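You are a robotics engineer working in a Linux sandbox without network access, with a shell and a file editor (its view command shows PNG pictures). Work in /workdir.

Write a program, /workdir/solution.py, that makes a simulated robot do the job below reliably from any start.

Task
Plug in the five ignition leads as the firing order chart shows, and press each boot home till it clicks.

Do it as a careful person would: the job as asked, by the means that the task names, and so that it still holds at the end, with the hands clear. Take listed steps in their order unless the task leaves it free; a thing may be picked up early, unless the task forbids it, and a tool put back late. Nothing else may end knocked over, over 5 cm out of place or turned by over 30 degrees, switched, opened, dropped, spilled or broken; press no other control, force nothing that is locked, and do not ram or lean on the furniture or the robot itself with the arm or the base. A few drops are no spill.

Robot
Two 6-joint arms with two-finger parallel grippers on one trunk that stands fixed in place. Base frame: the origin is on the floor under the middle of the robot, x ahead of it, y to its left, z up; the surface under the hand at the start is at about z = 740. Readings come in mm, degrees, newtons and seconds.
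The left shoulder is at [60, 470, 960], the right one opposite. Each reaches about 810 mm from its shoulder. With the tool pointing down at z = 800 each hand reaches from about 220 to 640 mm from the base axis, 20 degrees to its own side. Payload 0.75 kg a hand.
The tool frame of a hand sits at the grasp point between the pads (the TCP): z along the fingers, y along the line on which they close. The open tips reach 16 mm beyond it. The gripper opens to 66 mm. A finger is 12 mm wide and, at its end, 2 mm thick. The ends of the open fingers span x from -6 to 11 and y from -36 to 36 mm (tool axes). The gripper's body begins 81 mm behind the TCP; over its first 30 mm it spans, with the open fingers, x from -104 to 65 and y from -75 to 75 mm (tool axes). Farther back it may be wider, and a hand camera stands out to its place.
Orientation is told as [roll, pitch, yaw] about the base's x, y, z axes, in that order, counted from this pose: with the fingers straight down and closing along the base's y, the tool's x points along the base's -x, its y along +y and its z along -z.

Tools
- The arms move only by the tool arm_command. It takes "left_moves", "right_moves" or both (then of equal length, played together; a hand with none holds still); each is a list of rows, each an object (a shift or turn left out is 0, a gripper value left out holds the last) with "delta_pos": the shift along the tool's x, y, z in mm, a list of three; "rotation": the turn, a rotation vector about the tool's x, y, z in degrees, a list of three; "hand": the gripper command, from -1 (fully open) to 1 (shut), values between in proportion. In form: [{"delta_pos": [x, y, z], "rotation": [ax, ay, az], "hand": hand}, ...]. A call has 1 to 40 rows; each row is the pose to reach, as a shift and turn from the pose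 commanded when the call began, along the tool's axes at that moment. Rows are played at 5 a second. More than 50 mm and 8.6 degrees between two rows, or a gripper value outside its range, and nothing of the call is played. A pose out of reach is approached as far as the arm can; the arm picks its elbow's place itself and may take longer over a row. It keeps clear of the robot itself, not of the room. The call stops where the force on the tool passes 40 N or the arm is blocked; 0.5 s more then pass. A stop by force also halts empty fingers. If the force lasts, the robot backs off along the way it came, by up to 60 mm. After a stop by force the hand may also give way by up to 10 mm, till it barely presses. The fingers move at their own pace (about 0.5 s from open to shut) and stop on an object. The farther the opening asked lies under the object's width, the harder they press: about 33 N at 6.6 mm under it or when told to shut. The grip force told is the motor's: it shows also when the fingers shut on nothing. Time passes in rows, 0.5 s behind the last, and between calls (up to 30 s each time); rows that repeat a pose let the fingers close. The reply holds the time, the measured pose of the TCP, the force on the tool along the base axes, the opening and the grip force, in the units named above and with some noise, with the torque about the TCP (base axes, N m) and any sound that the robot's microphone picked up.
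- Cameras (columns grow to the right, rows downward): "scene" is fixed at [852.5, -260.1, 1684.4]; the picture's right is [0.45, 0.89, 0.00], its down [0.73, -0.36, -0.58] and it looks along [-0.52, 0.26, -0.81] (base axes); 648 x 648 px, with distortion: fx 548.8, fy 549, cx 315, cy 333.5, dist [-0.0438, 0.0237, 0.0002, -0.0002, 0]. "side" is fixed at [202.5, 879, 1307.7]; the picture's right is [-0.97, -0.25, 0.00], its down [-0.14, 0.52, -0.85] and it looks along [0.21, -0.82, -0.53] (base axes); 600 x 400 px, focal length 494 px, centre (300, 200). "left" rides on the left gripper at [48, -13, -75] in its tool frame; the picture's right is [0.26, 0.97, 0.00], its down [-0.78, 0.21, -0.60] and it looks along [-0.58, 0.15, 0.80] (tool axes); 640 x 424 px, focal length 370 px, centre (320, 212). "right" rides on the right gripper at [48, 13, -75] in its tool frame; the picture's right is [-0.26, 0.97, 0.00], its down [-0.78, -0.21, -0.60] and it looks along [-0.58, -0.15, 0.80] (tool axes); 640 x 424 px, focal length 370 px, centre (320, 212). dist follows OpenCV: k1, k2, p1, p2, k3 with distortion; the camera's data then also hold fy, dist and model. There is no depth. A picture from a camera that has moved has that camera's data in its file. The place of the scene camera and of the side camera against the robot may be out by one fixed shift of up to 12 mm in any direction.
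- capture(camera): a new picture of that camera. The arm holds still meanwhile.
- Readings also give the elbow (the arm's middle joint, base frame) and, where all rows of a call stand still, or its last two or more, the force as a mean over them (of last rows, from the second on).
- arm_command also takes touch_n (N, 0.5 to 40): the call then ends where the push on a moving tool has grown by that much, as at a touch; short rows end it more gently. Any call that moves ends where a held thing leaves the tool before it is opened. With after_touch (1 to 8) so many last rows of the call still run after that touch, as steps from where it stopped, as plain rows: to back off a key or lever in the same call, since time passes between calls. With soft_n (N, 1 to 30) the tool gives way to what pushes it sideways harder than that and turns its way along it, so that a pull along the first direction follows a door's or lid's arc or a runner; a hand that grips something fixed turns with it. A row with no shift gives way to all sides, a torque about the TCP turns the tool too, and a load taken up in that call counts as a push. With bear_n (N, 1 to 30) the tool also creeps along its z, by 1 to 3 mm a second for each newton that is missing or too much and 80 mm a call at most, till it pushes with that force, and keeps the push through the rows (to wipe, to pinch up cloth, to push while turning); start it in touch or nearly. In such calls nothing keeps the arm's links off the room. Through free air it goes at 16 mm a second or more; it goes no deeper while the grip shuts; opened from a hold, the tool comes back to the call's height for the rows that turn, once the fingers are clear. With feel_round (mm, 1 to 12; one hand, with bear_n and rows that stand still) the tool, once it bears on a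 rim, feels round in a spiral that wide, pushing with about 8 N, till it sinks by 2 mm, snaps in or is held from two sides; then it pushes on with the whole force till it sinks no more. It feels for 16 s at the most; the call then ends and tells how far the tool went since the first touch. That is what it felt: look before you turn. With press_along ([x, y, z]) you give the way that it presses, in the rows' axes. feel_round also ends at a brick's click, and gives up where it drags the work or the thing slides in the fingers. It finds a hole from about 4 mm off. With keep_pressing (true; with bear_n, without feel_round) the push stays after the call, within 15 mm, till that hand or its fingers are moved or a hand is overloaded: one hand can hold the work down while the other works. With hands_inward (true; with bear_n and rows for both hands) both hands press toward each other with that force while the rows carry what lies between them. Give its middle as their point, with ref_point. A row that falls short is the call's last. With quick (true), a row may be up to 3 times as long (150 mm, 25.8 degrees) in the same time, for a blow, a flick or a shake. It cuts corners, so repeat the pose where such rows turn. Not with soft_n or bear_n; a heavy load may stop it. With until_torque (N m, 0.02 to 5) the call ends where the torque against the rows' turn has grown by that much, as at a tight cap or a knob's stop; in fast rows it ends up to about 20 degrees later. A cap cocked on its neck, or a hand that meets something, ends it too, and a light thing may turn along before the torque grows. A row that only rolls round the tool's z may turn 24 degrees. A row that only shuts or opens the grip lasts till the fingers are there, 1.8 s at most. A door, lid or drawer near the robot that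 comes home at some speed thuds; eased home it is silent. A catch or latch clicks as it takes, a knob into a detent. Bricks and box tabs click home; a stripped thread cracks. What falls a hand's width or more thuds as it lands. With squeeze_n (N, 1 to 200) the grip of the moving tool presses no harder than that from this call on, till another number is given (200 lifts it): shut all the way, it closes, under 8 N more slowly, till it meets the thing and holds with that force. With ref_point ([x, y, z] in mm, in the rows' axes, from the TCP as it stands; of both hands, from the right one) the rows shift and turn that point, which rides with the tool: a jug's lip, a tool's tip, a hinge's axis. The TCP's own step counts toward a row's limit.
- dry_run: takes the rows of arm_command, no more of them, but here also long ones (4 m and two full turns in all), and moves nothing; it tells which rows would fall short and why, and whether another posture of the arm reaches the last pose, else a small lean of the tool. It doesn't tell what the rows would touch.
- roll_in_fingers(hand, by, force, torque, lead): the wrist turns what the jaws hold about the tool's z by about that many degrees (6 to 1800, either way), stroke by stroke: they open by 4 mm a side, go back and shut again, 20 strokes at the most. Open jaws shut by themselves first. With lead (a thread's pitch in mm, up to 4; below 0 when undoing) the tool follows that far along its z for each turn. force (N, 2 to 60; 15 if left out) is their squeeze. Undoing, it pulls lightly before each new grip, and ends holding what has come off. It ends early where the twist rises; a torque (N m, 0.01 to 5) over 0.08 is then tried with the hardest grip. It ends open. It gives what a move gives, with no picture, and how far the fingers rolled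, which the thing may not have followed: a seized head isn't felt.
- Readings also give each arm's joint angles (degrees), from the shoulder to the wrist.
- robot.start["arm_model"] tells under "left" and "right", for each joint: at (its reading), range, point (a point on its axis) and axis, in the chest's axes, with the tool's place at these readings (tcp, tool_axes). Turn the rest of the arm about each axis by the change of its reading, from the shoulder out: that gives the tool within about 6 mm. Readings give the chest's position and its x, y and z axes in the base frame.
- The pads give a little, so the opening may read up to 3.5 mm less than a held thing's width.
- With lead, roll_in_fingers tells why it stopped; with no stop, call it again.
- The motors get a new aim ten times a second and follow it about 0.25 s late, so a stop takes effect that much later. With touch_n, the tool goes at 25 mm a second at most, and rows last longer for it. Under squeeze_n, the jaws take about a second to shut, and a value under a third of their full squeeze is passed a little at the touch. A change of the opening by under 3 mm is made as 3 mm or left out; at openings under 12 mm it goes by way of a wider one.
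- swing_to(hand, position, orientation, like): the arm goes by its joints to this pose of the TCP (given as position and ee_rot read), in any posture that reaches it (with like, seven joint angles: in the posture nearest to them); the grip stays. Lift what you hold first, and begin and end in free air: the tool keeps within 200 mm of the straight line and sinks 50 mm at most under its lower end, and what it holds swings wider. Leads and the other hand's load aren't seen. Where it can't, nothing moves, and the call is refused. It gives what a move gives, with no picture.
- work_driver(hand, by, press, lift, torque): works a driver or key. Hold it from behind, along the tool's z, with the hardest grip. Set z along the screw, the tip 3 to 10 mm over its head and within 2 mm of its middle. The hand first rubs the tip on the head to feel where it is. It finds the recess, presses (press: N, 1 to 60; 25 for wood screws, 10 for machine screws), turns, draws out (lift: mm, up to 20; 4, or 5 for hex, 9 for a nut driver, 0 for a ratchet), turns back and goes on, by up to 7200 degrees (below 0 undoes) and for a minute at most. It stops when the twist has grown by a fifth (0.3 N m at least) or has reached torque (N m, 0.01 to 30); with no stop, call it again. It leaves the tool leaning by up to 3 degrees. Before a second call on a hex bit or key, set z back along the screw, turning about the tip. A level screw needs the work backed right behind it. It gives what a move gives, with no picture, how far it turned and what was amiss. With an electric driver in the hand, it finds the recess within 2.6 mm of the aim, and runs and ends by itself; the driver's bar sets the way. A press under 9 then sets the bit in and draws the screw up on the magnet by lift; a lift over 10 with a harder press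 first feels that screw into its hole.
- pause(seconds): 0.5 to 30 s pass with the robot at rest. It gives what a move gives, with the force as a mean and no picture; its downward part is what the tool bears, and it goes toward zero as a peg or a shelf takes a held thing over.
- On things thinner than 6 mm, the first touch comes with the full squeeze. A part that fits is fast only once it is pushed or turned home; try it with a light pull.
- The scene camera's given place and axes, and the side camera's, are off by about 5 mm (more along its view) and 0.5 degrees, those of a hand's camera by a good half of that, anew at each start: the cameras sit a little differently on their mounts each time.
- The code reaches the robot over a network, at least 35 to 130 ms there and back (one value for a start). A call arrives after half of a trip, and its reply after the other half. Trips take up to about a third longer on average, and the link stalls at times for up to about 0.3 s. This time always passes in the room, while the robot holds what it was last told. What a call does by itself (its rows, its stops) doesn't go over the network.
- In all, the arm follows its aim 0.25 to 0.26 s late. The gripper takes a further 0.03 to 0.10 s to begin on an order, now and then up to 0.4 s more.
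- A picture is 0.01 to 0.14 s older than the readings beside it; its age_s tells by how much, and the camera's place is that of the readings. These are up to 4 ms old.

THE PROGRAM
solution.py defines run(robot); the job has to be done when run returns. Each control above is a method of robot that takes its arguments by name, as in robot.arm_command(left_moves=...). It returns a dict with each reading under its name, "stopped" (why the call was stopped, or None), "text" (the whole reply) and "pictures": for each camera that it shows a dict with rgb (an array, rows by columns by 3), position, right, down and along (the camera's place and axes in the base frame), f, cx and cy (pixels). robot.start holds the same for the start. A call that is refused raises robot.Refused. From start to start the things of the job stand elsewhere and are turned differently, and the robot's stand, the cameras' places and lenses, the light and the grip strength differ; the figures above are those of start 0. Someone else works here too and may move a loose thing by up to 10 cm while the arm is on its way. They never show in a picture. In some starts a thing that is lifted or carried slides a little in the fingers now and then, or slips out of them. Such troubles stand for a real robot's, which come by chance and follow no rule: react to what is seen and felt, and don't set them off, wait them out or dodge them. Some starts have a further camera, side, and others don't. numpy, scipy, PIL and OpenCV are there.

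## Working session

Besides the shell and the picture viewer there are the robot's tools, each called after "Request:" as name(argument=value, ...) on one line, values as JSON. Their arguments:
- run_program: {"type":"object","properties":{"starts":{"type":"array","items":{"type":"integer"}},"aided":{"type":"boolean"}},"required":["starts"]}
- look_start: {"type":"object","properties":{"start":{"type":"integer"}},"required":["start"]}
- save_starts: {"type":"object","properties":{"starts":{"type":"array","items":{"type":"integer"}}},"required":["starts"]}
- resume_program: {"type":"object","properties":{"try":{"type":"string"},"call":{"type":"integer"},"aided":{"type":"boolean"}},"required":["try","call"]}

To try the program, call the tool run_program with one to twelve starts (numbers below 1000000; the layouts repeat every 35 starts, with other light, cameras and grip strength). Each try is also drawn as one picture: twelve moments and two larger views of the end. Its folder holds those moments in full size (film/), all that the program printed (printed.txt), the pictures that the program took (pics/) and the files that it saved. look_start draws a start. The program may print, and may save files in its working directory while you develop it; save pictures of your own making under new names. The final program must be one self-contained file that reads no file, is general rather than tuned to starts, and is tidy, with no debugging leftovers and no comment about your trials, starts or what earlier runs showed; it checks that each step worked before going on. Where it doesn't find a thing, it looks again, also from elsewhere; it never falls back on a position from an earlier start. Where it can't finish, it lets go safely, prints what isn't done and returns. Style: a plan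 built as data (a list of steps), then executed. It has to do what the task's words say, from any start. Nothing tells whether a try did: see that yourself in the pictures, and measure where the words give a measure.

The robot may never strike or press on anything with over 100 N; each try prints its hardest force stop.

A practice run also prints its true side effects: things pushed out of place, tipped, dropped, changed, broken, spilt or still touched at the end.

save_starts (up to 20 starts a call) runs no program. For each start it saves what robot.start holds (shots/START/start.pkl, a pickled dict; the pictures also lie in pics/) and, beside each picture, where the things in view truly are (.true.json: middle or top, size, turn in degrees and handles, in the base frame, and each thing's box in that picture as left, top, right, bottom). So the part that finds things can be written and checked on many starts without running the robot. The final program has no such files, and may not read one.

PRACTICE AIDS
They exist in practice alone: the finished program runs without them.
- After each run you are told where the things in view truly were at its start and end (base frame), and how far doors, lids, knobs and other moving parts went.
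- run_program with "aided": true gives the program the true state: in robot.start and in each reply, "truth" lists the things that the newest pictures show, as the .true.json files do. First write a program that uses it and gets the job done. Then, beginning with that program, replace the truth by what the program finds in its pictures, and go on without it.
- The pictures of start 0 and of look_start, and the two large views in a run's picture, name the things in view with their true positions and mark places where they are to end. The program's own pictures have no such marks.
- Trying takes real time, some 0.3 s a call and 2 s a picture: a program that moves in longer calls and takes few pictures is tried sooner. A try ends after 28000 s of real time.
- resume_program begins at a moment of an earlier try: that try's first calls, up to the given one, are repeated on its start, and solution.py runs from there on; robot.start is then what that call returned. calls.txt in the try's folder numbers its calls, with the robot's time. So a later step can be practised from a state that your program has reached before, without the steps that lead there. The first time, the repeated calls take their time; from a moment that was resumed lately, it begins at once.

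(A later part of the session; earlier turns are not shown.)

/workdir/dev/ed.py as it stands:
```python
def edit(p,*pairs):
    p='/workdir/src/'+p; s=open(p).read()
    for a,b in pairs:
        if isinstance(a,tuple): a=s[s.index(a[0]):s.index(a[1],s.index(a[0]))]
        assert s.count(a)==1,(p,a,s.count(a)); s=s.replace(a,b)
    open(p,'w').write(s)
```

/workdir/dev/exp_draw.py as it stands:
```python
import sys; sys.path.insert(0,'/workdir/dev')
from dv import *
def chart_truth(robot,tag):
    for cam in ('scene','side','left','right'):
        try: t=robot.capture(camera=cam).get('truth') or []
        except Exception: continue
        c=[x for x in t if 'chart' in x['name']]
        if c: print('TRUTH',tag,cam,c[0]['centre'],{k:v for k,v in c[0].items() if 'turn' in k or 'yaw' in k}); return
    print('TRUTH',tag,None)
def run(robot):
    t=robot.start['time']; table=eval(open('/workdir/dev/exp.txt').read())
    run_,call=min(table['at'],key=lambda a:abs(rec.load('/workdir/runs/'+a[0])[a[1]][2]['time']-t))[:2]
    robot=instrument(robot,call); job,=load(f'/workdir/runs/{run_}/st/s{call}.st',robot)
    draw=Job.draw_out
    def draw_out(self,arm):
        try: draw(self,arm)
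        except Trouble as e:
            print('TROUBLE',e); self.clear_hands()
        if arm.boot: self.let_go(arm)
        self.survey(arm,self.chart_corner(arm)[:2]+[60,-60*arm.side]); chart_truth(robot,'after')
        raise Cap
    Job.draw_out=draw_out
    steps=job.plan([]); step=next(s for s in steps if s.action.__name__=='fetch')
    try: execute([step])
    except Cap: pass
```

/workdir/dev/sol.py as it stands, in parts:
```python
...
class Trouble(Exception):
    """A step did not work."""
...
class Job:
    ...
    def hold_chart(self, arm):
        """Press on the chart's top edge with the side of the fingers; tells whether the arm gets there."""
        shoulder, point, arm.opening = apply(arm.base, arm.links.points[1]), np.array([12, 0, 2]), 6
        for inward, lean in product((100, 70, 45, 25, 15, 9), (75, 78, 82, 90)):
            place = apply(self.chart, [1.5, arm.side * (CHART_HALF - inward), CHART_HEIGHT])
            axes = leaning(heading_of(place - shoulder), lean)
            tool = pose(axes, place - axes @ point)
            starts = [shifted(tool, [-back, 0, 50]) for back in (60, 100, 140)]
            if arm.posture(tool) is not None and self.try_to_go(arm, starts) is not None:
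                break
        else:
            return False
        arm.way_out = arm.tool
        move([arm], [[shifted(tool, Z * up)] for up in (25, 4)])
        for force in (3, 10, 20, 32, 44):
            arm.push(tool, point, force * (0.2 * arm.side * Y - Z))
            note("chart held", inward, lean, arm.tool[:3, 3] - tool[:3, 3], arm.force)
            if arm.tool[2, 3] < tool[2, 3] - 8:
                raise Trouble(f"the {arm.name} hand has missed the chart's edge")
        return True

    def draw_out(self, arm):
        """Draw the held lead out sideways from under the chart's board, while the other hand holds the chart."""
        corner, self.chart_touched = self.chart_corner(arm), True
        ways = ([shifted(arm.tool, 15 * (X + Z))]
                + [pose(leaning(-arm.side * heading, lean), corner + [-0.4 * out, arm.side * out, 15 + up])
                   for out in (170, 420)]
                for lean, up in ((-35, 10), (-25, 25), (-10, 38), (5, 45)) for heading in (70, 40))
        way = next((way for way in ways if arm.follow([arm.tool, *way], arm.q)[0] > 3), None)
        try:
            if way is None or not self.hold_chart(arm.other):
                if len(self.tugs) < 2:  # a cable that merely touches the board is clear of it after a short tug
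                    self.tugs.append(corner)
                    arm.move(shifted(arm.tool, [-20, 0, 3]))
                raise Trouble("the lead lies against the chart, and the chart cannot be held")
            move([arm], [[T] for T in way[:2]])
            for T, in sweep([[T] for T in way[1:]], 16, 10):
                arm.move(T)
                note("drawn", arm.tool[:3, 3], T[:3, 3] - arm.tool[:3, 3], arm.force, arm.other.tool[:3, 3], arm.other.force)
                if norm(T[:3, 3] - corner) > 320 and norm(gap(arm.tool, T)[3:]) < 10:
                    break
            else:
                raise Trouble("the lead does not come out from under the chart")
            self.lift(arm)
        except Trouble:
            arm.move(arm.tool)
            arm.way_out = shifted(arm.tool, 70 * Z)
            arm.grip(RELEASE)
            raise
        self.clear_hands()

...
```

Request:
run_program(starts=[122,157,192,227,262,163,198,233,142,177])

```text
start 122: the program ran to its end; ended at 2170 s after 1000 calls; force stops 0; side effects: none; picture: runs/068_start122/film.png
truly, at the start (base frame, mm): red ignition lead middle [531.0, 514.0, 744.0]; red short boot middle [405.0, 499.0, 748.0], turned 108.0 degrees; red long boot middle [410.0, 446.0, 749.0], turned 108.0 degrees; red ignition lead middle [498.0, 339.0, 746.0]; red short boot middle [374.0, 363.0, 748.0], turned 91.0 degrees; red long boot middle [363.0, 311.0, 749.0], turned 90.0 degrees; red ignition lead middle [442.0, -242.0, 744.0]; red short boot middle [326.0, -193.0, 748.0], turned 79.0 degrees; red long boot middle [304.0, -242.0, 749.0], turned 78.0 degrees; red ignition lead middle [477.0, -457.0, 744.0]; red short boot middle [382.0, -374.0, 748.0], turned 60.0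 degrees; red long boot middle [346.0, -413.0, 749.0], turned 60.0 degrees; black ignition lead middle [268.0, 86.0, 744.0]; black short boot middle [263.0, 243.0, 748.0], turned 2.0 degrees; black short boot middle [274.0, -71.0, 748.0], turned -178.0 degrees
truly, at the end (base frame, mm): red ignition lead middle [442.0, 97.0, 947.0]; red short boot middle [372.0, 84.0, 843.0], turned 155.0 degrees; red long boot middle [508.0, 93.0, 811.0], turned -83.0 degrees; red ignition lead middle [474.0, 409.0, 754.0]; red short boot middle [370.0, 509.0, 749.0], turned 56.0 degrees; red long boot middle [341.0, 317.0, 749.0], turned 114.0 degrees; red ignition lead middle [475.0, 72.0, 953.0]; red short boot middle [425.0, 136.0, 843.0], turned 83.0 degrees; red long boot middle [508.0, 7.0, 811.0], turned 97.0 degrees; red ignition lead middle [476.0, 4.0, 950.0]; red short boot middle [424.0, 84.0, 843.0], turned 46.0 degrees; red long boot middle [508.0, -78.0, 811.0], turned 89.0 degrees; black ignition lead middle [396.0, 39.0, 931.0]; black short boot middle [398.0, 110.0, 843.0], turned -15.0 degrees; black short boot middle [398.0, -40.0, 863.0], turned 143.0 degrees; firing order chart middle [670.0, 184.0, 873.0], turned -82.0 degrees

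start 157: the program ran to its end; ended at 1111 s after 583 calls; force stops 0; side effects: none; picture: runs/068_start157/film.png
truly, at the start (base frame, mm): red ignition lead middle [531.0, 514.0, 744.0]; red short boot middle [405.0, 499.0, 748.0], turned 108.0 degrees; red long boot middle [410.0, 446.0, 749.0], turned 108.0 degrees; red ignition lead middle [498.0, 339.0, 746.0]; red short boot middle [374.0, 363.0, 748.0], turned 91.0 degrees; red long boot middle [363.0, 311.0, 749.0], turned 90.0 degrees; red ignition lead middle [442.0, -242.0, 744.0]; red short boot middle [326.0, -193.0, 748.0], turned 79.0 degrees; red long boot middle [304.0, -242.0, 749.0], turned 78.0 degrees; red ignition lead middle [477.0, -457.0, 744.0]; red short boot middle [382.0, -374.0, 748.0], turned 60.0 degrees; red long boot middle [346.0, -413.0, 749.0], turned 60.0 degrees; black ignition lead middle [268.0, 86.0, 744.0]; black short boot middle [263.0, 243.0, 748.0], turned 2.0 degrees; black short boot middle [274.0, -71.0, 748.0], turned -178.0 degrees; firing order chart middle [668.0, 144.0, 874.0], turned -89.0 degrees
truly, at the end (base frame, mm): red ignition lead middle [444.0, 100.0, 949.0]; red short boot middle [372.0, 84.0, 843.0], turned 88.0 degrees; red long boot middle [508.0, 93.0, 811.0], turned -83.0 degrees; red ignition lead middle [439.0, 179.0, 941.0]; red short boot middle [372.0, 136.0, 843.0], turned 176.0 degrees; red long boot middle [508.0, 178.0, 811.0], turned -52.0 degrees; red ignition lead middle [476.0, 72.0, 953.0]; red short boot middle [424.0, 136.0, 843.0], turned 42.0 degrees; red long boot middle [508.0, 7.0, 811.0], turned 95.0 degrees; red ignition lead middle [469.0, 1.0, 949.0]; red short boot middle [424.0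, 84.0, 843.0], turned 108.0 degrees; red long boot middle [508.0, -78.0, 811.0], turned 90.0 degrees; black ignition lead middle [395.0, 40.0, 931.0]; black short boot middle [398.0, 110.0, 843.0], turned -15.0 degrees; black short boot middle [398.0, -40.0, 863.0], turned 143.0 degrees

start 192: the program ran to its end; ended at 1148 s after 552 calls; force stops 0; side effects: none; picture: runs/068_start192/film.png
truly, at the start (base frame, mm): red ignition lead middle [531.0, 514.0, 744.0]; red short boot middle [405.0, 499.0, 748.0], turned 108.0 degrees; red long boot middle [410.0, 446.0, 749.0], turned 108.0 degrees; red ignition lead middle [498.0, 339.0, 746.0]; red short boot middle [374.0, 363.0, 748.0], turned 91.0 degrees; red long boot middle [363.0, 311.0, 749.0], turned 90.0 degrees; red ignition lead middle [442.0, -242.0, 744.0]; red short boot middle [326.0, -193.0, 748.0], turned 79.0 degrees; red long boot middle [304.0, -242.0, 749.0], turned 78.0 degrees; red ignition lead middle [477.0, -457.0, 744.0]; red short boot middle [382.0, -374.0, 748.0], turned 60.0 degrees; red long boot middle [346.0, -413.0, 749.0], turned 60.0 degrees; black ignition lead middle [268.0, 86.0, 744.0]; black short boot middle [263.0, 243.0, 748.0], turned 2.0 degrees; black short boot middle [274.0, -71.0, 748.0], turned -178.0 degrees
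truly, at the end (base frame, mm): red ignition lead middle [447.0, 97.0, 951.0]; red short boot middle [372.0, 84.0, 843.0], turned 75.0 degrees; red long boot middle [508.0, 93.0, 812.0], turned -83.0 degrees; red ignition lead middle [452.0, 132.0, 940.0]; red short boot middle [372.0, 136.0, 843.0], turned -131.0 degrees; red long boot middle [508.0, 178.0, 811.0], turned -53.0 degrees; red ignition lead middle [486.0, 79.0, 951.0]; red short boot middle [424.0, 136.0, 843.0], turned 53.0 degrees; red long boot middle [508.0, 7.0, 811.0], turned 97.0 degrees; red ignition lead middle [469.0, 1.0, 950.0]; red short boot middle [424.0, 84.0, 843.0], turned 107.0 degrees; red long boot middle [508.0, -78.0, 811.0], turned 90.0 degrees; black ignition lead middle [395.0, 39.0, 931.0]; black short boot middle [398.0, 110.0, 843.0], turned -15.0 degrees; black short boot middle [398.0, -40.0, 863.0], turned 141.0 degrees

start 227: the program ran to its end; ended at 1061 s after 569 calls; force stops 0; side effects: none; picture: runs/068_start227/film.png
truly, at the start (base frame, mm): red ignition lead middle [531.0, 514.0, 744.0]; red short boot middle [405.0, 499.0, 748.0], turned 108.0 degrees; red long boot middle [410.0, 446.0, 749.0], turned 108.0 degrees; red ignition lead middle [498.0, 339.0, 746.0]; red short boot middle [374.0, 363.0, 748.0], turned 91.0 degrees; red long boot middle [363.0, 311.0, 749.0], turned 90.0 degrees; red ignition lead middle [442.0, -242.0, 744.0]; red short boot middle [326.0, -193.0, 748.0], turned 79.0 degrees; red long boot middle [304.0, -242.0, 749.0], turned 78.0 degrees; red ignition lead middle [477.0, -457.0, 744.0]; red short boot middle [382.0, -374.0, 748.0], turned 60.0 degrees; red long boot middle [346.0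, -413.0, 749.0], turned 60.0 degrees; black ignition lead middle [268.0, 86.0, 744.0]; black short boot middle [263.0, 243.0, 748.0], turned 2.0 degrees; black short boot middle [274.0, -71.0, 748.0], turned -178.0 degrees; firing order chart middle [668.0, 144.0, 874.0], turned -89.0 degrees
truly, at the end (base frame, mm): red ignition lead middle [445.0, 100.0, 949.0]; red short boot middle [372.0, 84.0, 843.0], turned 90.0 degrees; red long boot middle [508.0, 93.0, 811.0], turned -83.0 degrees; red ignition lead middle [433.0, 189.0, 938.0]; red short boot middle [372.0, 136.0, 843.0], turned 139.0 degrees; red long boot middle [508.0, 177.0, 812.0], turned -53.0 degrees; red ignition lead middle [478.0, 74.0, 953.0]; red short boot middle [424.0, 136.0, 843.0], turned 52.0 degrees; red long boot middle [508.0, 8.0, 811.0], turned 97.0 degrees; red ignition lead middle [469.0, 2.0, 949.0]; red short boot middle [424.0, 84.0, 843.0], turned 108.0 degrees; red long boot middle [508.0, -78.0, 811.0], turned 89.0 degrees; black ignition lead middle [395.0, 40.0, 931.0]; black short boot middle [398.0, 110.0, 843.0], turned -12.0 degrees; black short boot middle [398.0, -40.0, 863.0], turned 134.0 degrees

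start 262: the program ran to its end; ended at 1141 s after 599 calls; force stops 0; side effects: none; picture: runs/068_start262/film.png
truly, at the start (base frame, mm): red ignition lead middle [531.0, 514.0, 744.0]; red short boot middle [405.0, 499.0, 748.0], turned 108.0 degrees; red long boot middle [410.0, 446.0, 749.0], turned 108.0 degrees; red ignition lead middle [498.0, 339.0, 746.0]; red short boot middle [374.0, 363.0, 748.0], turned 91.0 degrees; red long boot middle [363.0, 311.0, 749.0], turned 90.0 degrees; red ignition lead middle [442.0, -242.0, 744.0]; red short boot middle [326.0, -193.0, 748.0], turned 79.0 degrees; red long boot middle [304.0, -242.0, 749.0], turned 78.0 degrees; red ignition lead middle [477.0, -457.0, 744.0]; red short boot middle [382.0, -374.0, 748.0], turned 60.0 degrees; red long boot middle [346.0, -413.0, 749.0], turned 60.0 degrees; black ignition lead middle [268.0, 86.0, 744.0]; black short boot middle [263.0, 243.0, 748.0], turned 2.0 degrees; black short boot middle [274.0, -71.0, 748.0], turned -178.0 degrees
truly, at the end (base frame, mm): red ignition lead middle [443.0, 91.0, 945.0]; red short boot middle [372.0, 84.0, 843.0], turned -116.0 degrees; red long boot middle [508.0, 93.0, 811.0], turned -83.0 degrees; red ignition lead middle [440.0, 168.0, 943.0]; red short boot middle [372.0, 136.0, 843.0], turned -133.0 degrees; red long boot middle [508.0, 178.0, 812.0], turned -53.0 degrees; red ignition lead middle [477.0, 72.0, 952.0]; red short boot middle [424.0, 136.0, 843.0], turned 103.0 degrees; red long boot middle [508.0, 7.0, 811.0], turned 81.0 degrees; red ignition lead middle [477.0, 5.0, 950.0]; red short boot middle [424.0, 84.0, 843.0], turned 46.0 degrees; red long boot middle [508.0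, -77.0, 811.0], turned 90.0 degrees; black ignition lead middle [397.0, 38.0, 931.0]; black short boot middle [398.0, 110.0, 843.0], turned -15.0 degrees; black short boot middle [398.0, -40.0, 863.0], turned 150.0 degrees

start 163: the program ran to its end; ended at 1083 s after 558 calls; force stops 0; side effects: none; picture: runs/068_start163/film.png
truly, at the start (base frame, mm): red ignition lead middle [476.0, 381.0, 744.0]; red short boot middle [355.0, 344.0, 748.0], turned 119.0 degrees; red long boot middle [369.0, 293.0, 749.0], turned 118.0 degrees; red ignition lead middle [408.0, 282.0, 745.0]; red short boot middle [288.0, 266.0, 748.0], turned 103.0 degrees; red long boot middle [288.0, 213.0, 749.0], turned 102.0 degrees; red ignition lead middle [496.0, -314.0, 747.0]; red short boot middle [378.0, -271.0, 748.0], turned 80.0 degrees; red long boot middle [358.0, -319.0, 749.0], turned 83.0 degrees; red ignition lead middle [389.0, -480.0, 744.0]; red short boot middle [278.0, -419.0, 748.0], turned 73.0 degrees; red long boot middle [251.0, -466.0, 749.0], turned 72.0 degrees; black ignition lead middle [240.0, -135.0, 744.0]; black short boot middle [239.0, 22.0, 748.0], turned 0.0 degrees; black short boot middle [241.0, -292.0, 748.0], turned -180.0 degrees; firing order chart middle [667.0, -108.0, 873.0], turned -89.0 degrees
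truly, at the end (base frame, mm): red ignition lead middle [440.0, 1.0, 944.0]; red short boot middle [372.0, -16.0, 843.0], turned 177.0 degrees; red long boot middle [508.0, -7.0, 811.0], turned -69.0 degrees; red ignition lead middle [489.0, -84.0, 947.0]; red short boot middle [424.0, -16.0, 843.0], turned 7.0 degrees; red long boot middle [508.0, -178.0, 811.0], turned 86.0 degrees; red ignition lead middle [432.0, 74.0, 949.0]; red short boot middle [372.0, 36.0, 843.0], turned 30.0 degrees; red long boot middle [508.0, 78.0, 811.0], turned -62.0 degrees; red ignition lead middle [475.0, -27.0, 952.0]; red short boot middle [424.0, 36.0, 843.0], turned 109.0 degrees; red long boot middle [508.0, -92.0, 811.0], turned 83.0 degrees; black ignition lead middle [397.0, -60.0, 932.0]; black short boot middle [398.0, 10.0, 843.0], turned -87.0 degrees; black short boot middle [398.0, -140.0, 863.0], turned 78.0 degrees

start 198: the program ran to its end; ended at 1202 s after 626 calls; force stops 0; side effects: none; picture: runs/068_start198/film.png
truly, at the start (base frame, mm): red ignition lead middle [476.0, 381.0, 744.0]; red short boot middle [355.0, 344.0, 748.0], turned 119.0 degrees; red long boot middle [369.0, 293.0, 749.0], turned 118.0 degrees; red ignition lead middle [408.0, 282.0, 745.0]; red short boot middle [288.0, 266.0, 748.0], turned 103.0 degrees; red long boot middle [288.0, 213.0, 749.0], turned 102.0 degrees; red ignition lead middle [496.0, -314.0, 747.0]; red short boot middle [378.0, -271.0, 748.0], turned 80.0 degrees; red long boot middle [358.0, -319.0, 749.0], turned 83.0 degrees; red ignition lead middle [389.0, -480.0, 744.0]; red short boot middle [278.0, -419.0, 748.0], turned 73.0 degrees; red long boot middle [251.0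, -466.0, 749.0], turned 72.0 degrees; black ignition lead middle [240.0, -135.0, 744.0]; black short boot middle [239.0, 22.0, 748.0], turned 0.0 degrees; black short boot middle [241.0, -292.0, 748.0], turned -180.0 degrees
truly, at the end (base frame, mm): red ignition lead middle [440.0, -1.0, 944.0]; red short boot middle [372.0, -16.0, 843.0], turned -160.0 degrees; red long boot middle [508.0, -7.0, 811.0], turned -67.0 degrees; red ignition lead middle [487.0, -85.0, 948.0]; red short boot middle [424.0, -16.0, 843.0], turned 8.0 degrees; red long boot middle [508.0, -178.0, 811.0], turned 83.0 degrees; red ignition lead middle [433.0, 74.0, 950.0]; red short boot middle [372.0, 36.0, 843.0], turned 29.0 degrees; red long boot middle [508.0, 78.0, 811.0], turned -79.0 degrees; red ignition lead middle [475.0, -29.0, 952.0]; red short boot middle [424.0, 36.0, 843.0], turned 109.0 degrees; red long boot middle [508.0, -92.0, 811.0], turned 82.0 degrees; black ignition lead middle [399.0, -60.0, 932.0]; black short boot middle [398.0, 10.0, 843.0], turned -48.0 degrees; black short boot middle [398.0, -140.0, 863.0], turned 76.0 degrees

start 233: the program ran to its end; ended at 1068 s after 568 calls; force stops 0; side effects: none; picture: runs/068_start233/film.png
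truly, at the start (base frame, mm): red ignition lead middle [476.0, 381.0, 744.0]; red short boot middle [355.0, 344.0, 748.0], turned 119.0 degrees; red long boot middle [369.0, 293.0, 749.0], turned 118.0 degrees; red ignition lead middle [408.0, 282.0, 745.0]; red short boot middle [288.0, 266.0, 748.0], turned 103.0 degrees; red long boot middle [288.0, 213.0, 749.0], turned 102.0 degrees; red ignition lead middle [496.0, -314.0, 747.0]; red short boot middle [378.0, -271.0, 748.0], turned 80.0 degrees; red long boot middle [358.0, -319.0, 749.0], turned 83.0 degrees; red ignition lead middle [389.0, -480.0, 744.0]; red short boot middle [278.0, -419.0, 748.0], turned 73.0 degrees; red long boot middle [251.0, -466.0, 749.0], turned 72.0 degrees; black ignition lead middle [240.0, -135.0, 744.0]; black short boot middle [239.0, 22.0, 748.0], turned 0.0 degrees; black short boot middle [241.0, -292.0, 748.0], turned -180.0 degrees
truly, at the end (base frame, mm): red ignition lead middle [441.0, -1.0, 945.0]; red short boot middle [372.0, -16.0, 843.0], turned 171.0 degrees; red long boot middle [508.0, -7.0, 811.0], turned -68.0 degrees; red ignition lead middle [487.0, -84.0, 948.0]; red short boot middle [424.0, -16.0, 843.0], turned 7.0 degrees; red long boot middle [508.0, -177.0, 812.0], turned 87.0 degrees; red ignition lead middle [435.0, 73.0, 950.0]; red short boot middle [372.0, 36.0, 843.0], turned 30.0 degrees; red long boot middle [508.0, 78.0, 811.0], turned -69.0 degrees; red ignition lead middle [478.0, -28.0, 953.0]; red short boot middle [424.0, 36.0, 843.0], turned 37.0 degrees; red long boot middle [508.0, -93.0, 811.0], turned 82.0 degrees; black ignition lead middle [398.0, -61.0, 931.0]; black short boot middle [398.0, 10.0, 843.0], turned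 -68.0 degrees; black short boot middle [398.0, -140.0, 863.0], turned 78.0 degrees

start 142: the program ran to its end; ended at 1075 s after 568 calls; force stops 0; side effects: none; picture: runs/068_start142/film.png
truly, at the start (base frame, mm): red ignition lead middle [531.0, 412.0, 744.0]; red short boot middle [404.0, 417.0, 748.0], turned 99.0 degrees; red long boot middle [401.0, 364.0, 749.0], turned 99.0 degrees; red ignition lead middle [504.0, 182.0, 748.0]; red short boot middle [404.0, 256.0, 748.0], turned 62.0 degrees; red long boot middle [369.0, 216.0, 749.0], turned 62.0 degrees; red ignition lead middle [568.0, -313.0, 744.0]; red short boot middle [443.0, -307.0, 748.0], turned 103.0 degrees; red long boot middle [443.0, -360.0, 749.0], turned 102.0 degrees; red ignition lead middle [476.0, -422.0, 744.0]; red short boot middle [356.0, -383.0, 748.0], turned 84.0 degrees; red long boot middle [338.0, -433.0, 749.0], turned 83.0 degrees; black ignition lead middle [296.0, -149.0, 744.0]; black short boot middle [304.0, 8.0, 748.0], turned -3.0 degrees; black short boot middle [287.0, -306.0, 748.0], turned 177.0 degrees; firing order chart middle [745.0, -170.0, 873.0], turned -88.0 degrees
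truly, at the end (base frame, mm): red ignition lead middle [489.0, 1.0, 943.0]; red short boot middle [422.0, -16.0, 843.0], turned -145.0 degrees; red long boot middle [558.0, -7.0, 811.0], turned -60.0 degrees; red ignition lead middle [532.0, -96.0, 950.0]; red short boot middle [474.0, -16.0, 843.0], turned 7.0 degrees; red long boot middle [558.0, -178.0, 811.0], turned 79.0 degrees; red ignition lead middle [503.0, 77.0, 950.0]; red short boot middle [422.0, 36.0, 843.0], turned 38.0 degrees; red long boot middle [558.0, 78.0, 812.0], turned 150.0 degrees; red ignition lead middle [526.0, -28.0, 953.0]; red short boot middle [474.0, 36.0, 843.0], turned 65.0 degrees; red long boot middle [558.0, -93.0, 811.0], turned 82.0 degrees; black ignition lead middle [454.0, -63.0, 931.0]; black short boot middle [448.0, 10.0, 843.0], turned 0.0 degrees; black short boot middle [448.0, -140.0, 863.0], turned 45.0 degrees

start 177: the program ran to its end; ended at 1120 s after 622 calls; force stops 0; side effects: none; picture: runs/068_start177/film.png
truly, at the start (base frame, mm): red ignition lead middle [531.0, 412.0, 744.0]; red short boot middle [404.0, 417.0, 748.0], turned 99.0 degrees; red long boot middle [401.0, 364.0, 749.0], turned 99.0 degrees; red ignition lead middle [504.0, 182.0, 748.0]; red short boot middle [404.0, 256.0, 748.0], turned 62.0 degrees; red long boot middle [369.0, 216.0, 749.0], turned 62.0 degrees; red ignition lead middle [568.0, -313.0, 744.0]; red short boot middle [443.0, -307.0, 748.0], turned 103.0 degrees; red long boot middle [443.0, -360.0, 749.0], turned 102.0 degrees; red ignition lead middle [476.0, -422.0, 744.0]; red short boot middle [356.0, -383.0, 748.0], turned 84.0 degrees; red long boot middle [338.0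, -433.0, 749.0], turned 83.0 degrees; black ignition lead middle [296.0, -149.0, 744.0]; black short boot middle [304.0, 8.0, 748.0], turned -3.0 degrees; black short boot middle [287.0, -306.0, 748.0], turned 177.0 degrees
truly, at the end (base frame, mm): red ignition lead middle [491.0, 2.0, 942.0]; red short boot middle [422.0, -16.0, 843.0], turned -129.0 degrees; red long boot middle [558.0, -7.0, 811.0], turned -60.0 degrees; red ignition lead middle [531.0, -96.0, 950.0]; red short boot middle [474.0, -16.0, 843.0], turned 8.0 degrees; red long boot middle [558.0, -178.0, 812.0], turned 71.0 degrees; red ignition lead middle [487.0, 82.0, 948.0]; red short boot middle [422.0, 36.0, 843.0], turned 38.0 degrees; red long boot middle [558.0, 78.0, 812.0], turned -95.0 degrees; red ignition lead middle [528.0, -31.0, 953.0]; red short boot middle [474.0, 36.0, 843.0], turned 4.0 degrees; red long boot middle [558.0, -93.0, 811.0], turned 81.0 degrees; black ignition lead middle [455.0, -63.0, 931.0]; black short boot middle [448.0, 10.0, 843.0], turned 0.0 degrees; black short boot middle [448.0, -140.0, 863.0], turned 46.0 degrees
```

```bash
cd /workdir && cp dev/final.py solution.py; for s in 122 157 192 227 262 163 198 233 142 177; do echo "--- $s"; grep -a "^drawn" runs/068_start$s/log.txt | tail -2 | cut -c1-150; grep -a "chart held\|pinch \|outer \|chart \[\|^red lead\|^black\|^the \|stopped\|fetch\|thud\|plugged" runs/068_start$s/log.txt | cut -c1-110 | awk '/chart held/{h=$0;next} {if(h)print h;h="";print}' | head -24; done
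```

```text
--- 122
drawn [ 72.43 484.46 28.47] [-19.45 45.45 2.83] [ 7.4 -18.3 -3.1] [ 321.16 -156.77 275.42] [-2.4 4.1 19.2]
drawn [ 70.58 499.72 31.14] [-23.48 44.89 0.16] [ 8.7 -18.3 1.1] [ 318.85 -153.2 275.84] [-3.9 4.4 19.8]
chart [172. 32.3 6.3] 1.08 0.50
== red lead 3 fetch call 39 t=74 cpu=29
== red lead 4 fetch call 115 t=229 cpu=40
red lead 4: the boot has slid in the right hand
== red lead 2 fetch call 195 t=369 cpu=52
v40@199 pinch 162 10.79
v41@201 outer False [([-22.64, 252.88, 8.7 ], 0.61, np.False_), ([-22.39, 253.37, 8.22], 0.81, np.False_)]
  [218 arm_command] {'stopped': 'stopped in row 5 (left hand): the held thing left the tool; the commanded pos
red lead 2: the boot slipped out of the left hand
== red lead 2 fetch call 222 t=410 cpu=53
v53@239 pinch 162 10.96
v54@241 outer False [([-18.3 , 254.05, 7.33], 0.26, np.False_), ([-22.32, 253.32, 8.23], 0.77, np.False_)]
chart held 15 78 [-1.86 -3.78 -2.79] [ 1.28 4.14 19.95]
  [266 arm_command] {'stopped': 'stopped in row 7 (left hand): the arm was blocked; the commanded pose is now 
red lead 2: the left arm was stopped: stopped in row 7 (left hand): the arm was blocked; the commanded pose is
== red lead 2 fetch call 274 t=508 cpu=56
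v64@295 chart [166.3 71. 6.3] 0.24 0.23
v65@298 pinch 165 10.72
v66@300 outer False []
red lead 2: the lead lies against the chart, and the chart cannot be held
== red lead 2 fetch call 312 t=582 cpu=59
  [338 arm_command] {'heard': 'thud'}
== black lead fetch call 408 t=763 cpu=79
== red lead 1 fetch call 486 t=908 cpu=93
--- 157
drawn [ 70.6 486.2 33.71] [-17.61 43.71 -2.41] [ -0.5 -15.4 2.1] [ 318.14 -155.55 276.14] [-1.1 5.2 19.6]
drawn [ 45.67 546.17 29.03] [ 1.43 -1.56 2.27] [ 1.8 1.3 -3.2] [ 317.29 -154.49 276.13] [-3. 4.2 20.1]
chart [172. 32.3 6.3] 1.08 0.50
== red lead 3 fetch call 39 t=76 cpu=29
== red lead 4 fetch call 132 t=258 cpu=38
== red lead 2 fetch call 225 t=426 cpu=51
v38@229 pinch 162 10.66
v39@231 outer False [([-22.34, 252.77, 8.79], 0.68, np.False_), ([-22.49, 253.04, 8.76], 0.87, np.False_)]
== black lead fetch call 339 t=641 cpu=73
== red lead 1 fetch call 421 t=795 cpu=88
v77@437 pinch 162 10.98
v78@439 outer False [([-22.6 , 252.86, 9.06], 0.70, np.False_), ([-22.41, 253. , 8.88], 0.83, np.False_)]
chart held 15 78 [-3.52 -4.72 -2.08] [ 0.83 5.94 18.98]
red lead 1: the boot has slid in the left hand
All five leads are plugged in.
--- 192
drawn [ 69.81 499.36 30.32] [-22.01 45.26 0.98] [ 5.5 -14.9 -0.2] [ 316.8 -148.01 276.77] [ 1.4 6.8 20.7]
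drawn [ 43.11 558.2 31.48] [-1.19 1.12 -0.18] [ 1.8 -0.1 -1.3] [ 317.6 -149.73 276.47] [-6.3 1.7 20.9]
chart [172.7 32.3 6.3] 1.08 0.46
== red lead 3 fetch call 39 t=76 cpu=30
== red lead 4 fetch call 120 t=240 cpu=39
== red lead 2 fetch call 201 t=389 cpu=52
v38@205 pinch 162 10.87
v39@207 outer False [([-22.56, 253.13, 9.25], 0.85, np.False_), ([-22.3 , 253.21, 9.38], 0.89, np.False_)]
== black lead fetch call 308 t=603 cpu=77
== red lead 1 fetch call 378 t=740 cpu=93
v78@394 pinch 162 10.39
v79@396 outer False [([-22.86, 253. , 9.73], 0.80, np.False_), ([-22.29, 253.3 , 9.1 ], 0.88, np.False_)]
chart held 15 78 [-3.4 0.36 -2.04] [10.43 11.21 21.43]
red lead 1: the right hand did not close on the boot alone
red lead 1: the hanging boot is not to be seen
All five leads are plugged in.
--- 227
drawn [ 74.01 482.18 30.14] [-21.03 47.73 1.16] [ 3. -18.4 -1.4] [ 324.71 -164.28 275.2 ] [ 0.4 4.6 21. ]
drawn [ 46.59 547.07 32.09] [ 0.51 -2.45 -0.79] [-8.4 -0.8 1.8] [ 322.86 -161.5 275.39] [ 8.3 10.4 22.7]
chart [172. 32.3 6.3] 1.08 0.51
== red lead 3 fetch call 39 t=73 cpu=30
== red lead 4 fetch call 117 t=229 cpu=39
== red lead 2 fetch call 202 t=378 cpu=51
v38@206 pinch 162 11.04
v39@208 outer False [([-22.45, 253.21, 8.64], 0.76, np.False_), ([-22.41, 253.05, 8.31], 0.89, np.False_)]
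== black lead fetch call 321 t=602 cpu=75
== red lead 1 fetch call 404 t=752 cpu=90
v79@420 pinch 162 10.47
v80@422 outer False [([-22.79, 252.46, 9.2 ], 0.74, np.False_), ([-22.61, 253.04, 8.26], 0.88, np.False_)]
chart held 15 78 [-2.39 -4.36 -2.51] [ 6.57 8.99 18.96]
v85@465 chart [169.3 31.7 6.3] -1.08 0.23
v86@468 pinch 162 0.0
All five leads are plugged in.
--- 262
drawn [ 55.62 533.65 32.15] [-2.63 -3.74 -0.85] [ 2.5 1.2 -0.1] [ 323.74 -159.95 275.56] [-6.7 -1.3 19.7]
drawn [ 48.33 546.34 30.07] [-1.23 -1.73 1.23] [ 4.9 0.3 -3.4] [ 323.72 -160.03 275.66] [-5.5 -1.4 19.3]
chart [172. 32.3 6.3] 1.08 0.48
== red lead 3 fetch call 39 t=74 cpu=30
== red lead 4 fetch call 139 t=261 cpu=41
== red lead 2 fetch call 221 t=406 cpu=52
v39@225 pinch 162 11.46
v40@227 outer False [([-18.91, 253.05, 7.45], 0.32, np.False_), ([-22.93, 252.68, 9.64], 0.88, np.False_)]
red lead 2: the boot has slid in the left hand
== black lead fetch call 338 t=623 cpu=72
  [349 arm_command] {'stopped': 'stopped in row 6 (left hand): the held thing left the tool; the commanded pos
black lead: the boot slipped out of the left hand
== black lead fetch call 353 t=651 cpu=74
  [370 arm_command] {'stopped': 'stopped in row 4 (right hand): the held thing left the tool; the commanded po
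black lead: the boot slipped out of the right hand
== black lead fetch call 373 t=690 cpu=77
== red lead 1 fetch call 455 t=840 cpu=92
v87@471 pinch 162 10.59
v88@473 outer False [([-22.86, 252.55, 9.88], 0.80, np.False_), ([-22.8 , 252.63, 9.17], 0.91, np.False_)]
chart held 15 78 [-2.49 -2.05 -2.38] [ 6.07 7.96 21.63]
v93@513 chart [174. 30.4 6.3] -1.76 0.23
v94@516 pinch 159 0.0
All five leads are plugged in.
--- 163
drawn [ 60.8 -620.31 34.09] [-1.53 2.68 -2.79] [ 1.5 -0.6 0.1] [319.25 66.36 277.22] [ 1.6 -7.7 29.7]
drawn [ 54.37 -632.83 31.73] [-0.98 0.5 -0.43] [ 3. -0.3 -2.5] [319.35 66.55 277.23] [-2.8 -5. 28.8]
chart [ 171.4 -120. 6.3] 0.79 0.51
== red lead 3 fetch call 42 t=83 cpu=31
== red lead 4 fetch call 124 t=253 cpu=42
v26@128 pinch 114 11.20
v27@130 outer False [([ -18.88, -281.5 , 7.84], 0.72, np.False_), ([ -17.1 , -281.94, 6.58], 0.32, np.False_)]
== red lead 2 fetch call 223 t=421 cpu=54
== black lead fetch call 311 t=583 cpu=68
== red lead 1 fetch call 398 t=755 cpu=82
v72@405 pinch 114 11.26
v73@407 outer False [([ -26.37, -330.96, 9.55], 0.98, np.False_), ([ -26.86, -331.81, 8.91], 0.95, np.False_)]
v80@425 pinch 114 11.10
v81@427 outer False [([ -26.72, -331.42, 9.05], 0.93, np.False_), ([ -27.3 , -331.42, 8.95], 0.99, np.False_)]
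chart held 25 75 [-1.17 0.78 -0.85] [-2.81 -5.93 27.62]
All five leads are plugged in.
--- 198
drawn [ 83.1 -553.24 32.23] [-17.95 -49.69 -0.93] [12.3 17.9 -1.6] [321.35 69.86 277.04] [-2.9 -3.8 30.3]
drawn [ 80.34 -562.35 29.76] [-21.07 -55.28 1.54] [11. 20. -4.1] [320.18 67.65 277.23] [-7.1 -2. 29.1]
chart [ 171.4 -120. 6.3] 0.79 0.49
== red lead 3 fetch call 42 t=84 cpu=31
== red lead 4 fetch call 130 t=262 cpu=42
v26@134 pinch 114 12.19
v27@136 outer False [([ -18.95, -281.6 , 9.45], 0.90, np.False_), ([ -19.09, -281.74, 9.07], 0.89, np.False_)]
== red lead 2 fetch call 226 t=428 cpu=54
== black lead fetch call 335 t=627 cpu=73
== red lead 1 fetch call 427 t=803 cpu=86
v74@434 pinch 114 12.07
v75@436 outer False [([ -27.22, -331.21, 10. ], 0.98, np.False_), ([ -27.27, -331.5 , 10.38], 0.99, np.False_)
v82@454 pinch 114 12.02
v83@456 outer False [([ -27.16, -331.09, 10.89], 0.98, np.False_), ([ -27.29, -331.34, 10.44], 1.0, np.False_)
chart held 25 75 [-0.48 1.22 -1.13] [-4.05 -3.22 28.33]
  [481 arm_command] {'stopped': 'stopped in row 6 (right hand): the arm was blocked; the commanded pose is now
red lead 1: the right arm was stopped: stopped in row 6 (right hand): the arm was blocked; the commanded pose 
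== red lead 1 fetch call 489 t=922 cpu=89
v95@517 chart [ 143.3 -109. 6.3] -10.40 0.14
v97@523 chart [ 164.3 -121. 6.3] 0.52 0.22
v98@525 pinch 114 0.0
All five leads are plugged in.
--- 233
drawn [ 57.62 -619.37 30.53] [1.65 1.74 0.77] [ 4. -0.4 -1.9] [320.32 68.07 276.76] [-3.3 -2.9 27.4]
drawn [ 52.14 -632.51 29.81] [1.25 0.18 1.49] [ 4. -0.1 -1.7] [320.32 68.07 276.66] [-2.8 -2.8 28.7]
chart [ 171.4 -120. 6.3] 0.79 0.52
== red lead 3 fetch call 42 t=80 cpu=29
== red lead 4 fetch call 121 t=239 cpu=38
v26@125 pinch 114 11.35
v27@127 outer False [([ -15.87, -282.34, 6.94], 0.27, np.False_), ([ -18.73, -281.98, 8.63], 0.73, np.False_)]
== red lead 2 fetch call 218 t=399 cpu=50
== black lead fetch call 306 t=554 cpu=62
== red lead 1 fetch call 394 t=723 cpu=79
v76@409 pinch 114 11.18
v77@411 outer False [([ -26.83, -331.52, 8.43], 0.98, np.False_), ([ -26.75, -331.44, 9.66], 0.87, np.False_)]
v84@429 pinch 114 11.18
v85@431 outer False [([ -26.74, -331.37, 9.3 ], 0.93, np.False_), ([ -26.55, -331.67, 8.94], 0.96, np.False_)]
chart held 25 75 [-0.65 1.02 -0.7 ] [-4. -2.56 28.05]
All five leads are plugged in.
--- 142
chart [ 198.7 -182.3 6.3] 1.6 0.52
== red lead 3 fetch call 39 t=75 cpu=30
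== red lead 4 fetch call 119 t=239 cpu=41
v25@123 pinch 165 53.67
v26@125 outer False [([ -3.95, -315.51, 8.82], 0.75, np.False_), ([ -3.93, -315.51, 8.46], 0.78, np.False_)]
== black lead fetch call 214 t=404 cpu=56
== red lead 2 fetch call 296 t=554 cpu=68
v57@303 pinch 165 53.97
v58@305 outer False [([ 11.75, -366.17, 8.95], 0.51, np.False_), ([ 7.31, -367.46, 8.35], 0.97, np.False_)]
== red lead 1 fetch call 397 t=735 cpu=85
v80@415 pinch 165 54.54
v81@417 outer False [([ 11.99, -365.95, 9.47], 0.48, np.False_), ([ 6.9 , -367.12, 8.48], 0.91, np.False_)]
red lead 1: the lead lies against the chart, and the chart cannot be held
== red lead 1 fetch call 429 t=791 cpu=87
v91@449 chart [ 198.7 -181.7 6.3] 1.35 0.25
v92@451 pinch 165 9.74
v93@453 outer False [([ -5.86, -365.87, 8.7 ], 0.53, np.False_), ([ -6.21, -365.91, 8.86], 0.45, np.False_)]
red lead 1: the lead lies against the chart, and the chart cannot be held
== red lead 1 fetch call 468 t=868 cpu=94
v103@488 chart [ 198. -183. 6.3] 1.6 0.24
All five leads are plugged in.
--- 177
chart [ 198.7 -182.3 6.3] 1.6 0.50
== red lead 3 fetch call 39 t=74 cpu=29
== red lead 4 fetch call 126 t=242 cpu=39
v25@130 pinch 165 52.43
v26@132 outer False [([ -4.3 , -315.7 , 8.57], 0.82, np.False_), ([ -4.36, -315.96, 8.83], 0.91, np.False_)]
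== black lead fetch call 221 t=399 cpu=53
black lead: the boot has slid in the right hand
== red lead 2 fetch call 313 t=558 cpu=66
v60@320 pinch 165 52.15
v61@322 outer False [([ 7.35, -366.36, 8.12], 1.0, np.False_), ([ 7.34, -366.3 , 8.47], 0.99, np.False_)]
== red lead 1 fetch call 433 t=756 cpu=82
v83@451 pinch 165 48.04
v84@453 outer False [([ 7.95, -366.42, 8.04], 1.0, np.False_), ([ 6.96, -366.5 , 8.24], 1.0, np.False_)]
red lead 1: the lead lies against the chart, and the chart cannot be held
== red lead 1 fetch call 467 t=814 cpu=84
v94@489 chart [ 198. -182.3 6.3] 1.32 0.25
v95@491 pinch 165 9.04
v96@493 outer False [([ -10.09, -364.72, 7.69], 0.99, np.False_), ([ -10.51, -364.82, 9.11], 0.99, np.False_)]
red lead 1: the lead lies against the chart, and the chart cannot be held
== red lead 1 fetch call 507 t=894 cpu=90
v106@527 chart [ 197.3 -182.3 6.3] 1.6 0.25
All five leads are plugged in.
```

```bash
cd /workdir/dev && python3 - <<'E'
from ed import edit
edit('f_job.py',('corner + [-0.4 * out,','corner + [-0.5 * out,'),
('for force in (3, 10, 20, 32, 44):','for force in (3, 10, *range(20, 80, 8)):'),
('''                raise Trouble(f"the {arm.name} hand has missed the chart's edge")
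''','''                raise Trouble(f"the {arm.name} hand has missed the chart's edge")
            if arm.force[2] > 27:
                break
'''))
E
sh build.sh; cp exp_draw.py ../solution.py; echo "{'at':[('068_start122',222),('068_start198',427),('068_start157',421),('068_start192',378),('064_start122',229)]}" > exp.txt; grep -n "self.force" sol.py
```

```text
853:        self.force = np.array(reply.get(self.name + "_mean force", reply[self.name + "_force"]))
```

Request:
resume_program(try="runs/068_start122", call=222, aided=true)

```text
start 122: the program ran to its end; ended at 497 s after 48 calls; force stops 1, the hardest at 40 N; side effects: none; picture: runs/069_start122/film.png
truly, at the start (base frame, mm): red ignition lead middle [531.0, 514.0, 744.0]; red short boot middle [405.0, 499.0, 748.0], turned 108.0 degrees; red long boot middle [410.0, 446.0, 749.0], turned 108.0 degrees; red ignition lead middle [498.0, 339.0, 746.0]; red short boot middle [374.0, 363.0, 748.0], turned 91.0 degrees; red long boot middle [363.0, 311.0, 749.0], turned 90.0 degrees; red ignition lead middle [442.0, -242.0, 744.0]; red short boot middle [326.0, -193.0, 748.0], turned 79.0 degrees; red long boot middle [304.0, -242.0, 749.0], turned 78.0 degrees; red ignition lead middle [477.0, -457.0, 744.0]; red short boot middle [382.0, -374.0, 748.0], turned 60.0 degrees; red long boot middle [346.0, -413.0, 749.0], turned 60.0 degrees; black ignition lead middle [268.0, 86.0, 744.0]; black short boot middle [263.0, 243.0, 748.0], turned 2.0 degrees; black short boot middle [274.0, -71.0, 748.0], turned -178.0 degrees
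truly, at the end (base frame, mm): red ignition lead middle [530.0, 514.0, 744.0]; red short boot middle [405.0, 499.0, 748.0], turned 109.0 degrees; red long boot middle [409.0, 448.0, 749.0], turned 107.0 degrees; red ignition lead middle [498.0, 339.0, 745.0]; red short boot middle [374.0, 362.0, 748.0], turned 91.0 degrees; red long boot middle [363.0, 311.0, 749.0], turned 90.0 degrees; red ignition lead middle [475.0, 72.0, 953.0]; red short boot middle [425.0, 136.0, 843.0], turned 83.0 degrees; red long boot middle [508.0, 7.0, 811.0], turned 97.0 degrees; red ignition lead middle [476.0, 4.0, 950.0]; red short boot middle [424.0, 84.0, 843.0], turned 46.0 degrees; red long boot middle [508.0, -78.0, 811.0], turned 89.0 degrees; black ignition lead middle [268.0, 86.0, 744.0]; black short boot middle [263.0, 243.0, 748.0], turned 2.0 degrees; black short boot middle [274.0, -71.0, 748.0], turned -178.0 degrees; firing order chart middle [668.0, 143.0, 873.0], turned -89.0 degrees
```

Request:
resume_program(try="runs/068_start198", call=427, aided=true)

```text
start 198: the program ran to its end; ended at 928 s after 66 calls; force stops 0; side effects: none; picture: runs/070_start198/film.png
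truly, at the start (base frame, mm): red ignition lead middle [476.0, 381.0, 744.0]; red short boot middle [355.0, 344.0, 748.0], turned 119.0 degrees; red long boot middle [369.0, 293.0, 749.0], turned 118.0 degrees; red ignition lead middle [408.0, 282.0, 745.0]; red short boot middle [288.0, 266.0, 748.0], turned 103.0 degrees; red long boot middle [288.0, 213.0, 749.0], turned 102.0 degrees; red ignition lead middle [496.0, -314.0, 747.0]; red short boot middle [378.0, -271.0, 748.0], turned 80.0 degrees; red long boot middle [358.0, -319.0, 749.0], turned 83.0 degrees; red ignition lead middle [389.0, -480.0, 744.0]; red short boot middle [278.0, -419.0, 748.0], turned 73.0 degrees; red long boot middle [251.0, -466.0, 749.0], turned 72.0 degrees; black ignition lead middle [240.0, -135.0, 744.0]; black short boot middle [239.0, 22.0, 748.0], turned 0.0 degrees; black short boot middle [241.0, -292.0, 748.0], turned -180.0 degrees
truly, at the end (base frame, mm): red ignition lead middle [440.0, -1.0, 944.0]; red short boot middle [372.0, -16.0, 843.0], turned -160.0 degrees; red long boot middle [508.0, -7.0, 811.0], turned -67.0 degrees; red ignition lead middle [487.0, -85.0, 948.0]; red short boot middle [424.0, -16.0, 843.0], turned 8.0 degrees; red long boot middle [508.0, -178.0, 811.0], turned 83.0 degrees; red ignition lead middle [502.0, -365.0, 747.0]; red short boot middle [367.0, -276.0, 748.0], turned 73.0 degrees; red long boot middle [452.0, -547.0, 749.0], turned 158.0 degrees; red ignition lead middle [475.0, -29.0, 952.0]; red short boot middle [424.0, 36.0, 843.0], turned 109.0 degrees; red long boot middle [508.0, -92.0, 811.0], turned 82.0 degrees; black ignition lead middle [399.0, -60.0, 932.0]; black short boot middle [398.0, 10.0, 843.0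], turned -48.0 degrees; black short boot middle [398.0, -140.0, 863.0], turned 76.0 degrees; firing order chart middle [661.0, -112.0, 873.0], turned -90.0 degrees
```

```bash
cd /workdir; for d in runs/069_start122 runs/070_start198; do echo $d; grep -a "^drawn\|chart held\|TR\|stopped\|thud\|Error" $d/log.txt | cut -c1-170; done
```

```text
runs/069_start122
chart held 15 78 [-0.8 -1.22 1.78] [11.8 9.78 1.6 ]
chart held 15 78 [ 0.13 -2.15 -2.08] [6.24 7.51 5.72]
chart held 15 78 [-0.02 -2.96 -2.19] [ 0.19 3.12 10.77]
chart held 15 78 [-0.55 -2.94 -2.39] [ 5.1 7.38 14.13]
chart held 15 78 [-1.02 -3.41 -2.69] [-0.79 3.45 16.57]
chart held 15 78 [-1.27 -4.19 -2.7 ] [-0.24 4.12 20.56]
chart held 15 78 [-1.56 -4.17 -2.86] [ 6.5 11.24 24.07]
  [259 arm_command] {'stopped': 'stopped in row 3 (right hand): the force on the tool passed its limit at 40 N (the readings are from after the stop); the commanded pose 
TROUBLE the right arm was stopped: stopped in row 3 (right hand): the force on the tool passed its limit at 40 N (the readings are from after the stop); the commanded pos
v10@269 TRUTH after scene [668.0, 143.0, 873.0] {'yaw': -89.0}
runs/070_start198
chart held 25 75 [1.24 0.31 0.4 ] [ 8.48 -6.76 3.46]
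chart held 25 75 [ 1. 0.9 -0.32] [ 11.67 -10.29 9.23]
chart held 25 75 [ 0.76 1.38 -0.64] [ 3.99 -5.63 13.95]
chart held 25 75 [ 0.48 1.77 -0.5 ] [ 4.21 -8.24 20.17]
chart held 25 75 [ 1.09 2.62 -0.85] [-3.22 -2.11 23.65]
chart held 25 75 [ 1.22 3.64 -0.92] [ 6.35 -9.78 28.63]
drawn [ 82.12 -512.2 30.06] [ 0.27 -1.67 1.24] [ 2.6 0.2 -1.5] [322.32 71.37 276.52] [ 7.3 -10.7 29.4]
drawn [ 75.95 -522.7 29.56] [-0.51 -5.05 1.74] [ 4.1 1.9 -1.4] [322.32 71.57 276.52] [ 6.2 -9.7 29.1]
drawn [ 71.84 -529.41 28.99] [ -3.34 -12.24 2.31] [ 6.1 5.4 -2.5] [322.59 71.63 276.62] [ 5.7 -9. 29.5]
drawn [ 67.55 -534.49 31.69] [ -6. -21.04 -0.39] [ 1.9 8.8 -1.7] [322.59 71.63 276.52] [ 3.4 -9.3 29.4]
drawn [ 66.18 -537.52 32.97] [-11.57 -31.91 -1.67] [11.2 12.9 -1.7] [322.59 71.83 276.62] [ 4. -8.5 29.4]
drawn [ 63.75 -541.55 31.63] [-16.08 -41.76 -0.33] [12.8 15.8 -3.2] [322.5 71.85 276.7 ] [ 3. -7. 29.]
drawn [ 61.62 -546.11 34.32] [-20.9 -51.1 -3.02] [10.6 19.4 0.2] [321.7 70.82 276.71] [ 0.4 -6.5 30.6]
  [482 arm_command] {'stopped': 'stopped in row 6 (right hand): the arm was blocked; the commanded pose is now the measured one'}
TROUBLE the right arm was stopped: stopped in row 6 (right hand): the arm was blocked; the commanded pose is now the measured one
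v14@492 TRUTH after scene [661.0, -112.0, 873.0] {'yaw': -90.0}
```

```bash
cd /workdir/dev && grep -n -A42 "^def play" sol.py; grep -n -A22 "    def call" sol.py; grep -n -A6 "def joints_for" sol.py
```

```text
1030:def play(arms, commands):
1031-    """Play poses that are given in the robot's own terms, one for each arm at a time."""
1032-    commands = list(sweep([[arm.command for arm in arms], *commands], 49, 8.4))
1033-    for first in range(0, len(commands), 40):
1034-        moves = {}
1035-        for arm, batch in zip(arms, zip(*commands[first:first + 40])):
1036-            moves[arm.name + "_moves"], arm.command = arm.rows(batch), batch[-1]
1037-        arms[0].call("arm_command", **moves)
1038-
1039-
1040-def move(arms, stations):
1041-    """Move the tools along straight lines through the stations and let them stand at the last."""
1042-    steps = [np.array([arm.q for arm in arms])]
1043-    for poses in sweep([[arm.tool for arm in arms], *stations], 33, 6):
1044-        qs = np.array([arm.joints_for(T, q)[0] for arm, T, q in zip(arms, poses, steps[-1])])
1045-        # A nearly straight wrist has to turn far for a small step, and takes more rows for that.
1046-        steps.extend(np.linspace(steps[-1], qs, 2 + int(np.abs(qs - steps[-1]).max() / 10))[1:])
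1047-    play(arms, zip(*(arm.commands_along(list(path)) for arm, path in zip(arms, zip(*steps)))))
1048-# --------------------------------------------------------------- finding ways
1049-
1050-Lead = namedtuple("Lead", "name boots sockets length")
1051-# A short boot goes in first, since it is the easier one to draw out again.
1052-LEADS = [Lead(f"red lead {n}", (SHORT, LONG), (f"tower {n}", f"well {n}"), 430) for n in WELLS]
1053-LEADS.append(Lead("black lead", (BLACK, BLACK), ("coil", "centre tower"), 275))
1054-
1055-# One end of a lead: the hand that plugs it in, with what heading and at what angle to the fingers.
1056-# A hand that holds its boot askew may have to stop short of home and take it anew.
1057-End = namedtuple("End", "boot socket arm heading angle stop_short", defaults=[0])
1058-RELEASE = 28  # the opening with which a hand leaves a plugged boot
1059-FIRM = 7  # how deep a boot has to be in its socket to stand by itself
1060-BITE = 7.5  # how far in from the fingers' corner a boot's axis lies
1061-ANGLES = {LONG.pin: (49, 52), SHORT.pin: (55, 60)}  # between the fingers and a boot, by the length of its pin
1062-
1063-
1064-def cable_of(lead):
1065-    return cable_between(*zip(lead.boots, (standing(SOCKETS[socket]) for socket in lead.sockets)), lead.length)
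1066-
1067-
1068-@lru_cache(None)
1069-def arch_of(lead):
1070-    """Points that fill the arch of a plugged lead."""
1071-    return np.concatenate([np.linspace(point, [*point[:2], 110], 8) for point in cable_of(lead)])
1072-
855:    def call(self, control, **arguments):
856-        """Use one of the robot's controls and note whether both hands still hold what they held."""
857-        arms, trouble, stopped = (self, self.other), None, None
858-        try:
859-            reply = getattr(self.robot, control)(**arguments)
860-            self.heard += str(reply.get("heard") or "")
861-            for arm in arms:
862-                arm.read(reply)
863-            stopped = reply["stopped"]
864-            if stopped or any("out of reach" in key for key in reply):
865-                trouble = f"the {self.name} arm was stopped: {stopped or 'out of reach'}"
866-        except self.robot.Refused as refusal:
867-            trouble = f"the {self.name} arm refused: {refusal}"
868-        for arm in arms:
869-            if stopped or trouble and (arm is self or arm.name + "_moves" in arguments):
870-                arm.command, arm.in_step = arm.command_for(arm.q), False
871-        for arm in arms:
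872-            if arm.boot and arm.width < 2:
873-                arm.boot, trouble = None, f"the boot slipped out of the {arm.name} hand"
874-        if trouble:
875-            raise Trouble(trouble)
876-
877-    def true_tool(self, q, errors=None):
892:    def joints_for(self, goal, q=None):
893-        """The joint readings at which the tool truly is at the goal, and whether it gets there."""
894-        goal = inverse(nudge(self.errors[12:]) @ self.base) @ goal
895-        q, reached = self.links.solve(goal, (self.q if q is None else q) + self.errors[:6])
896-        return q - self.errors[:6], reached
897-
898-    def follow(self, poses, q):
```

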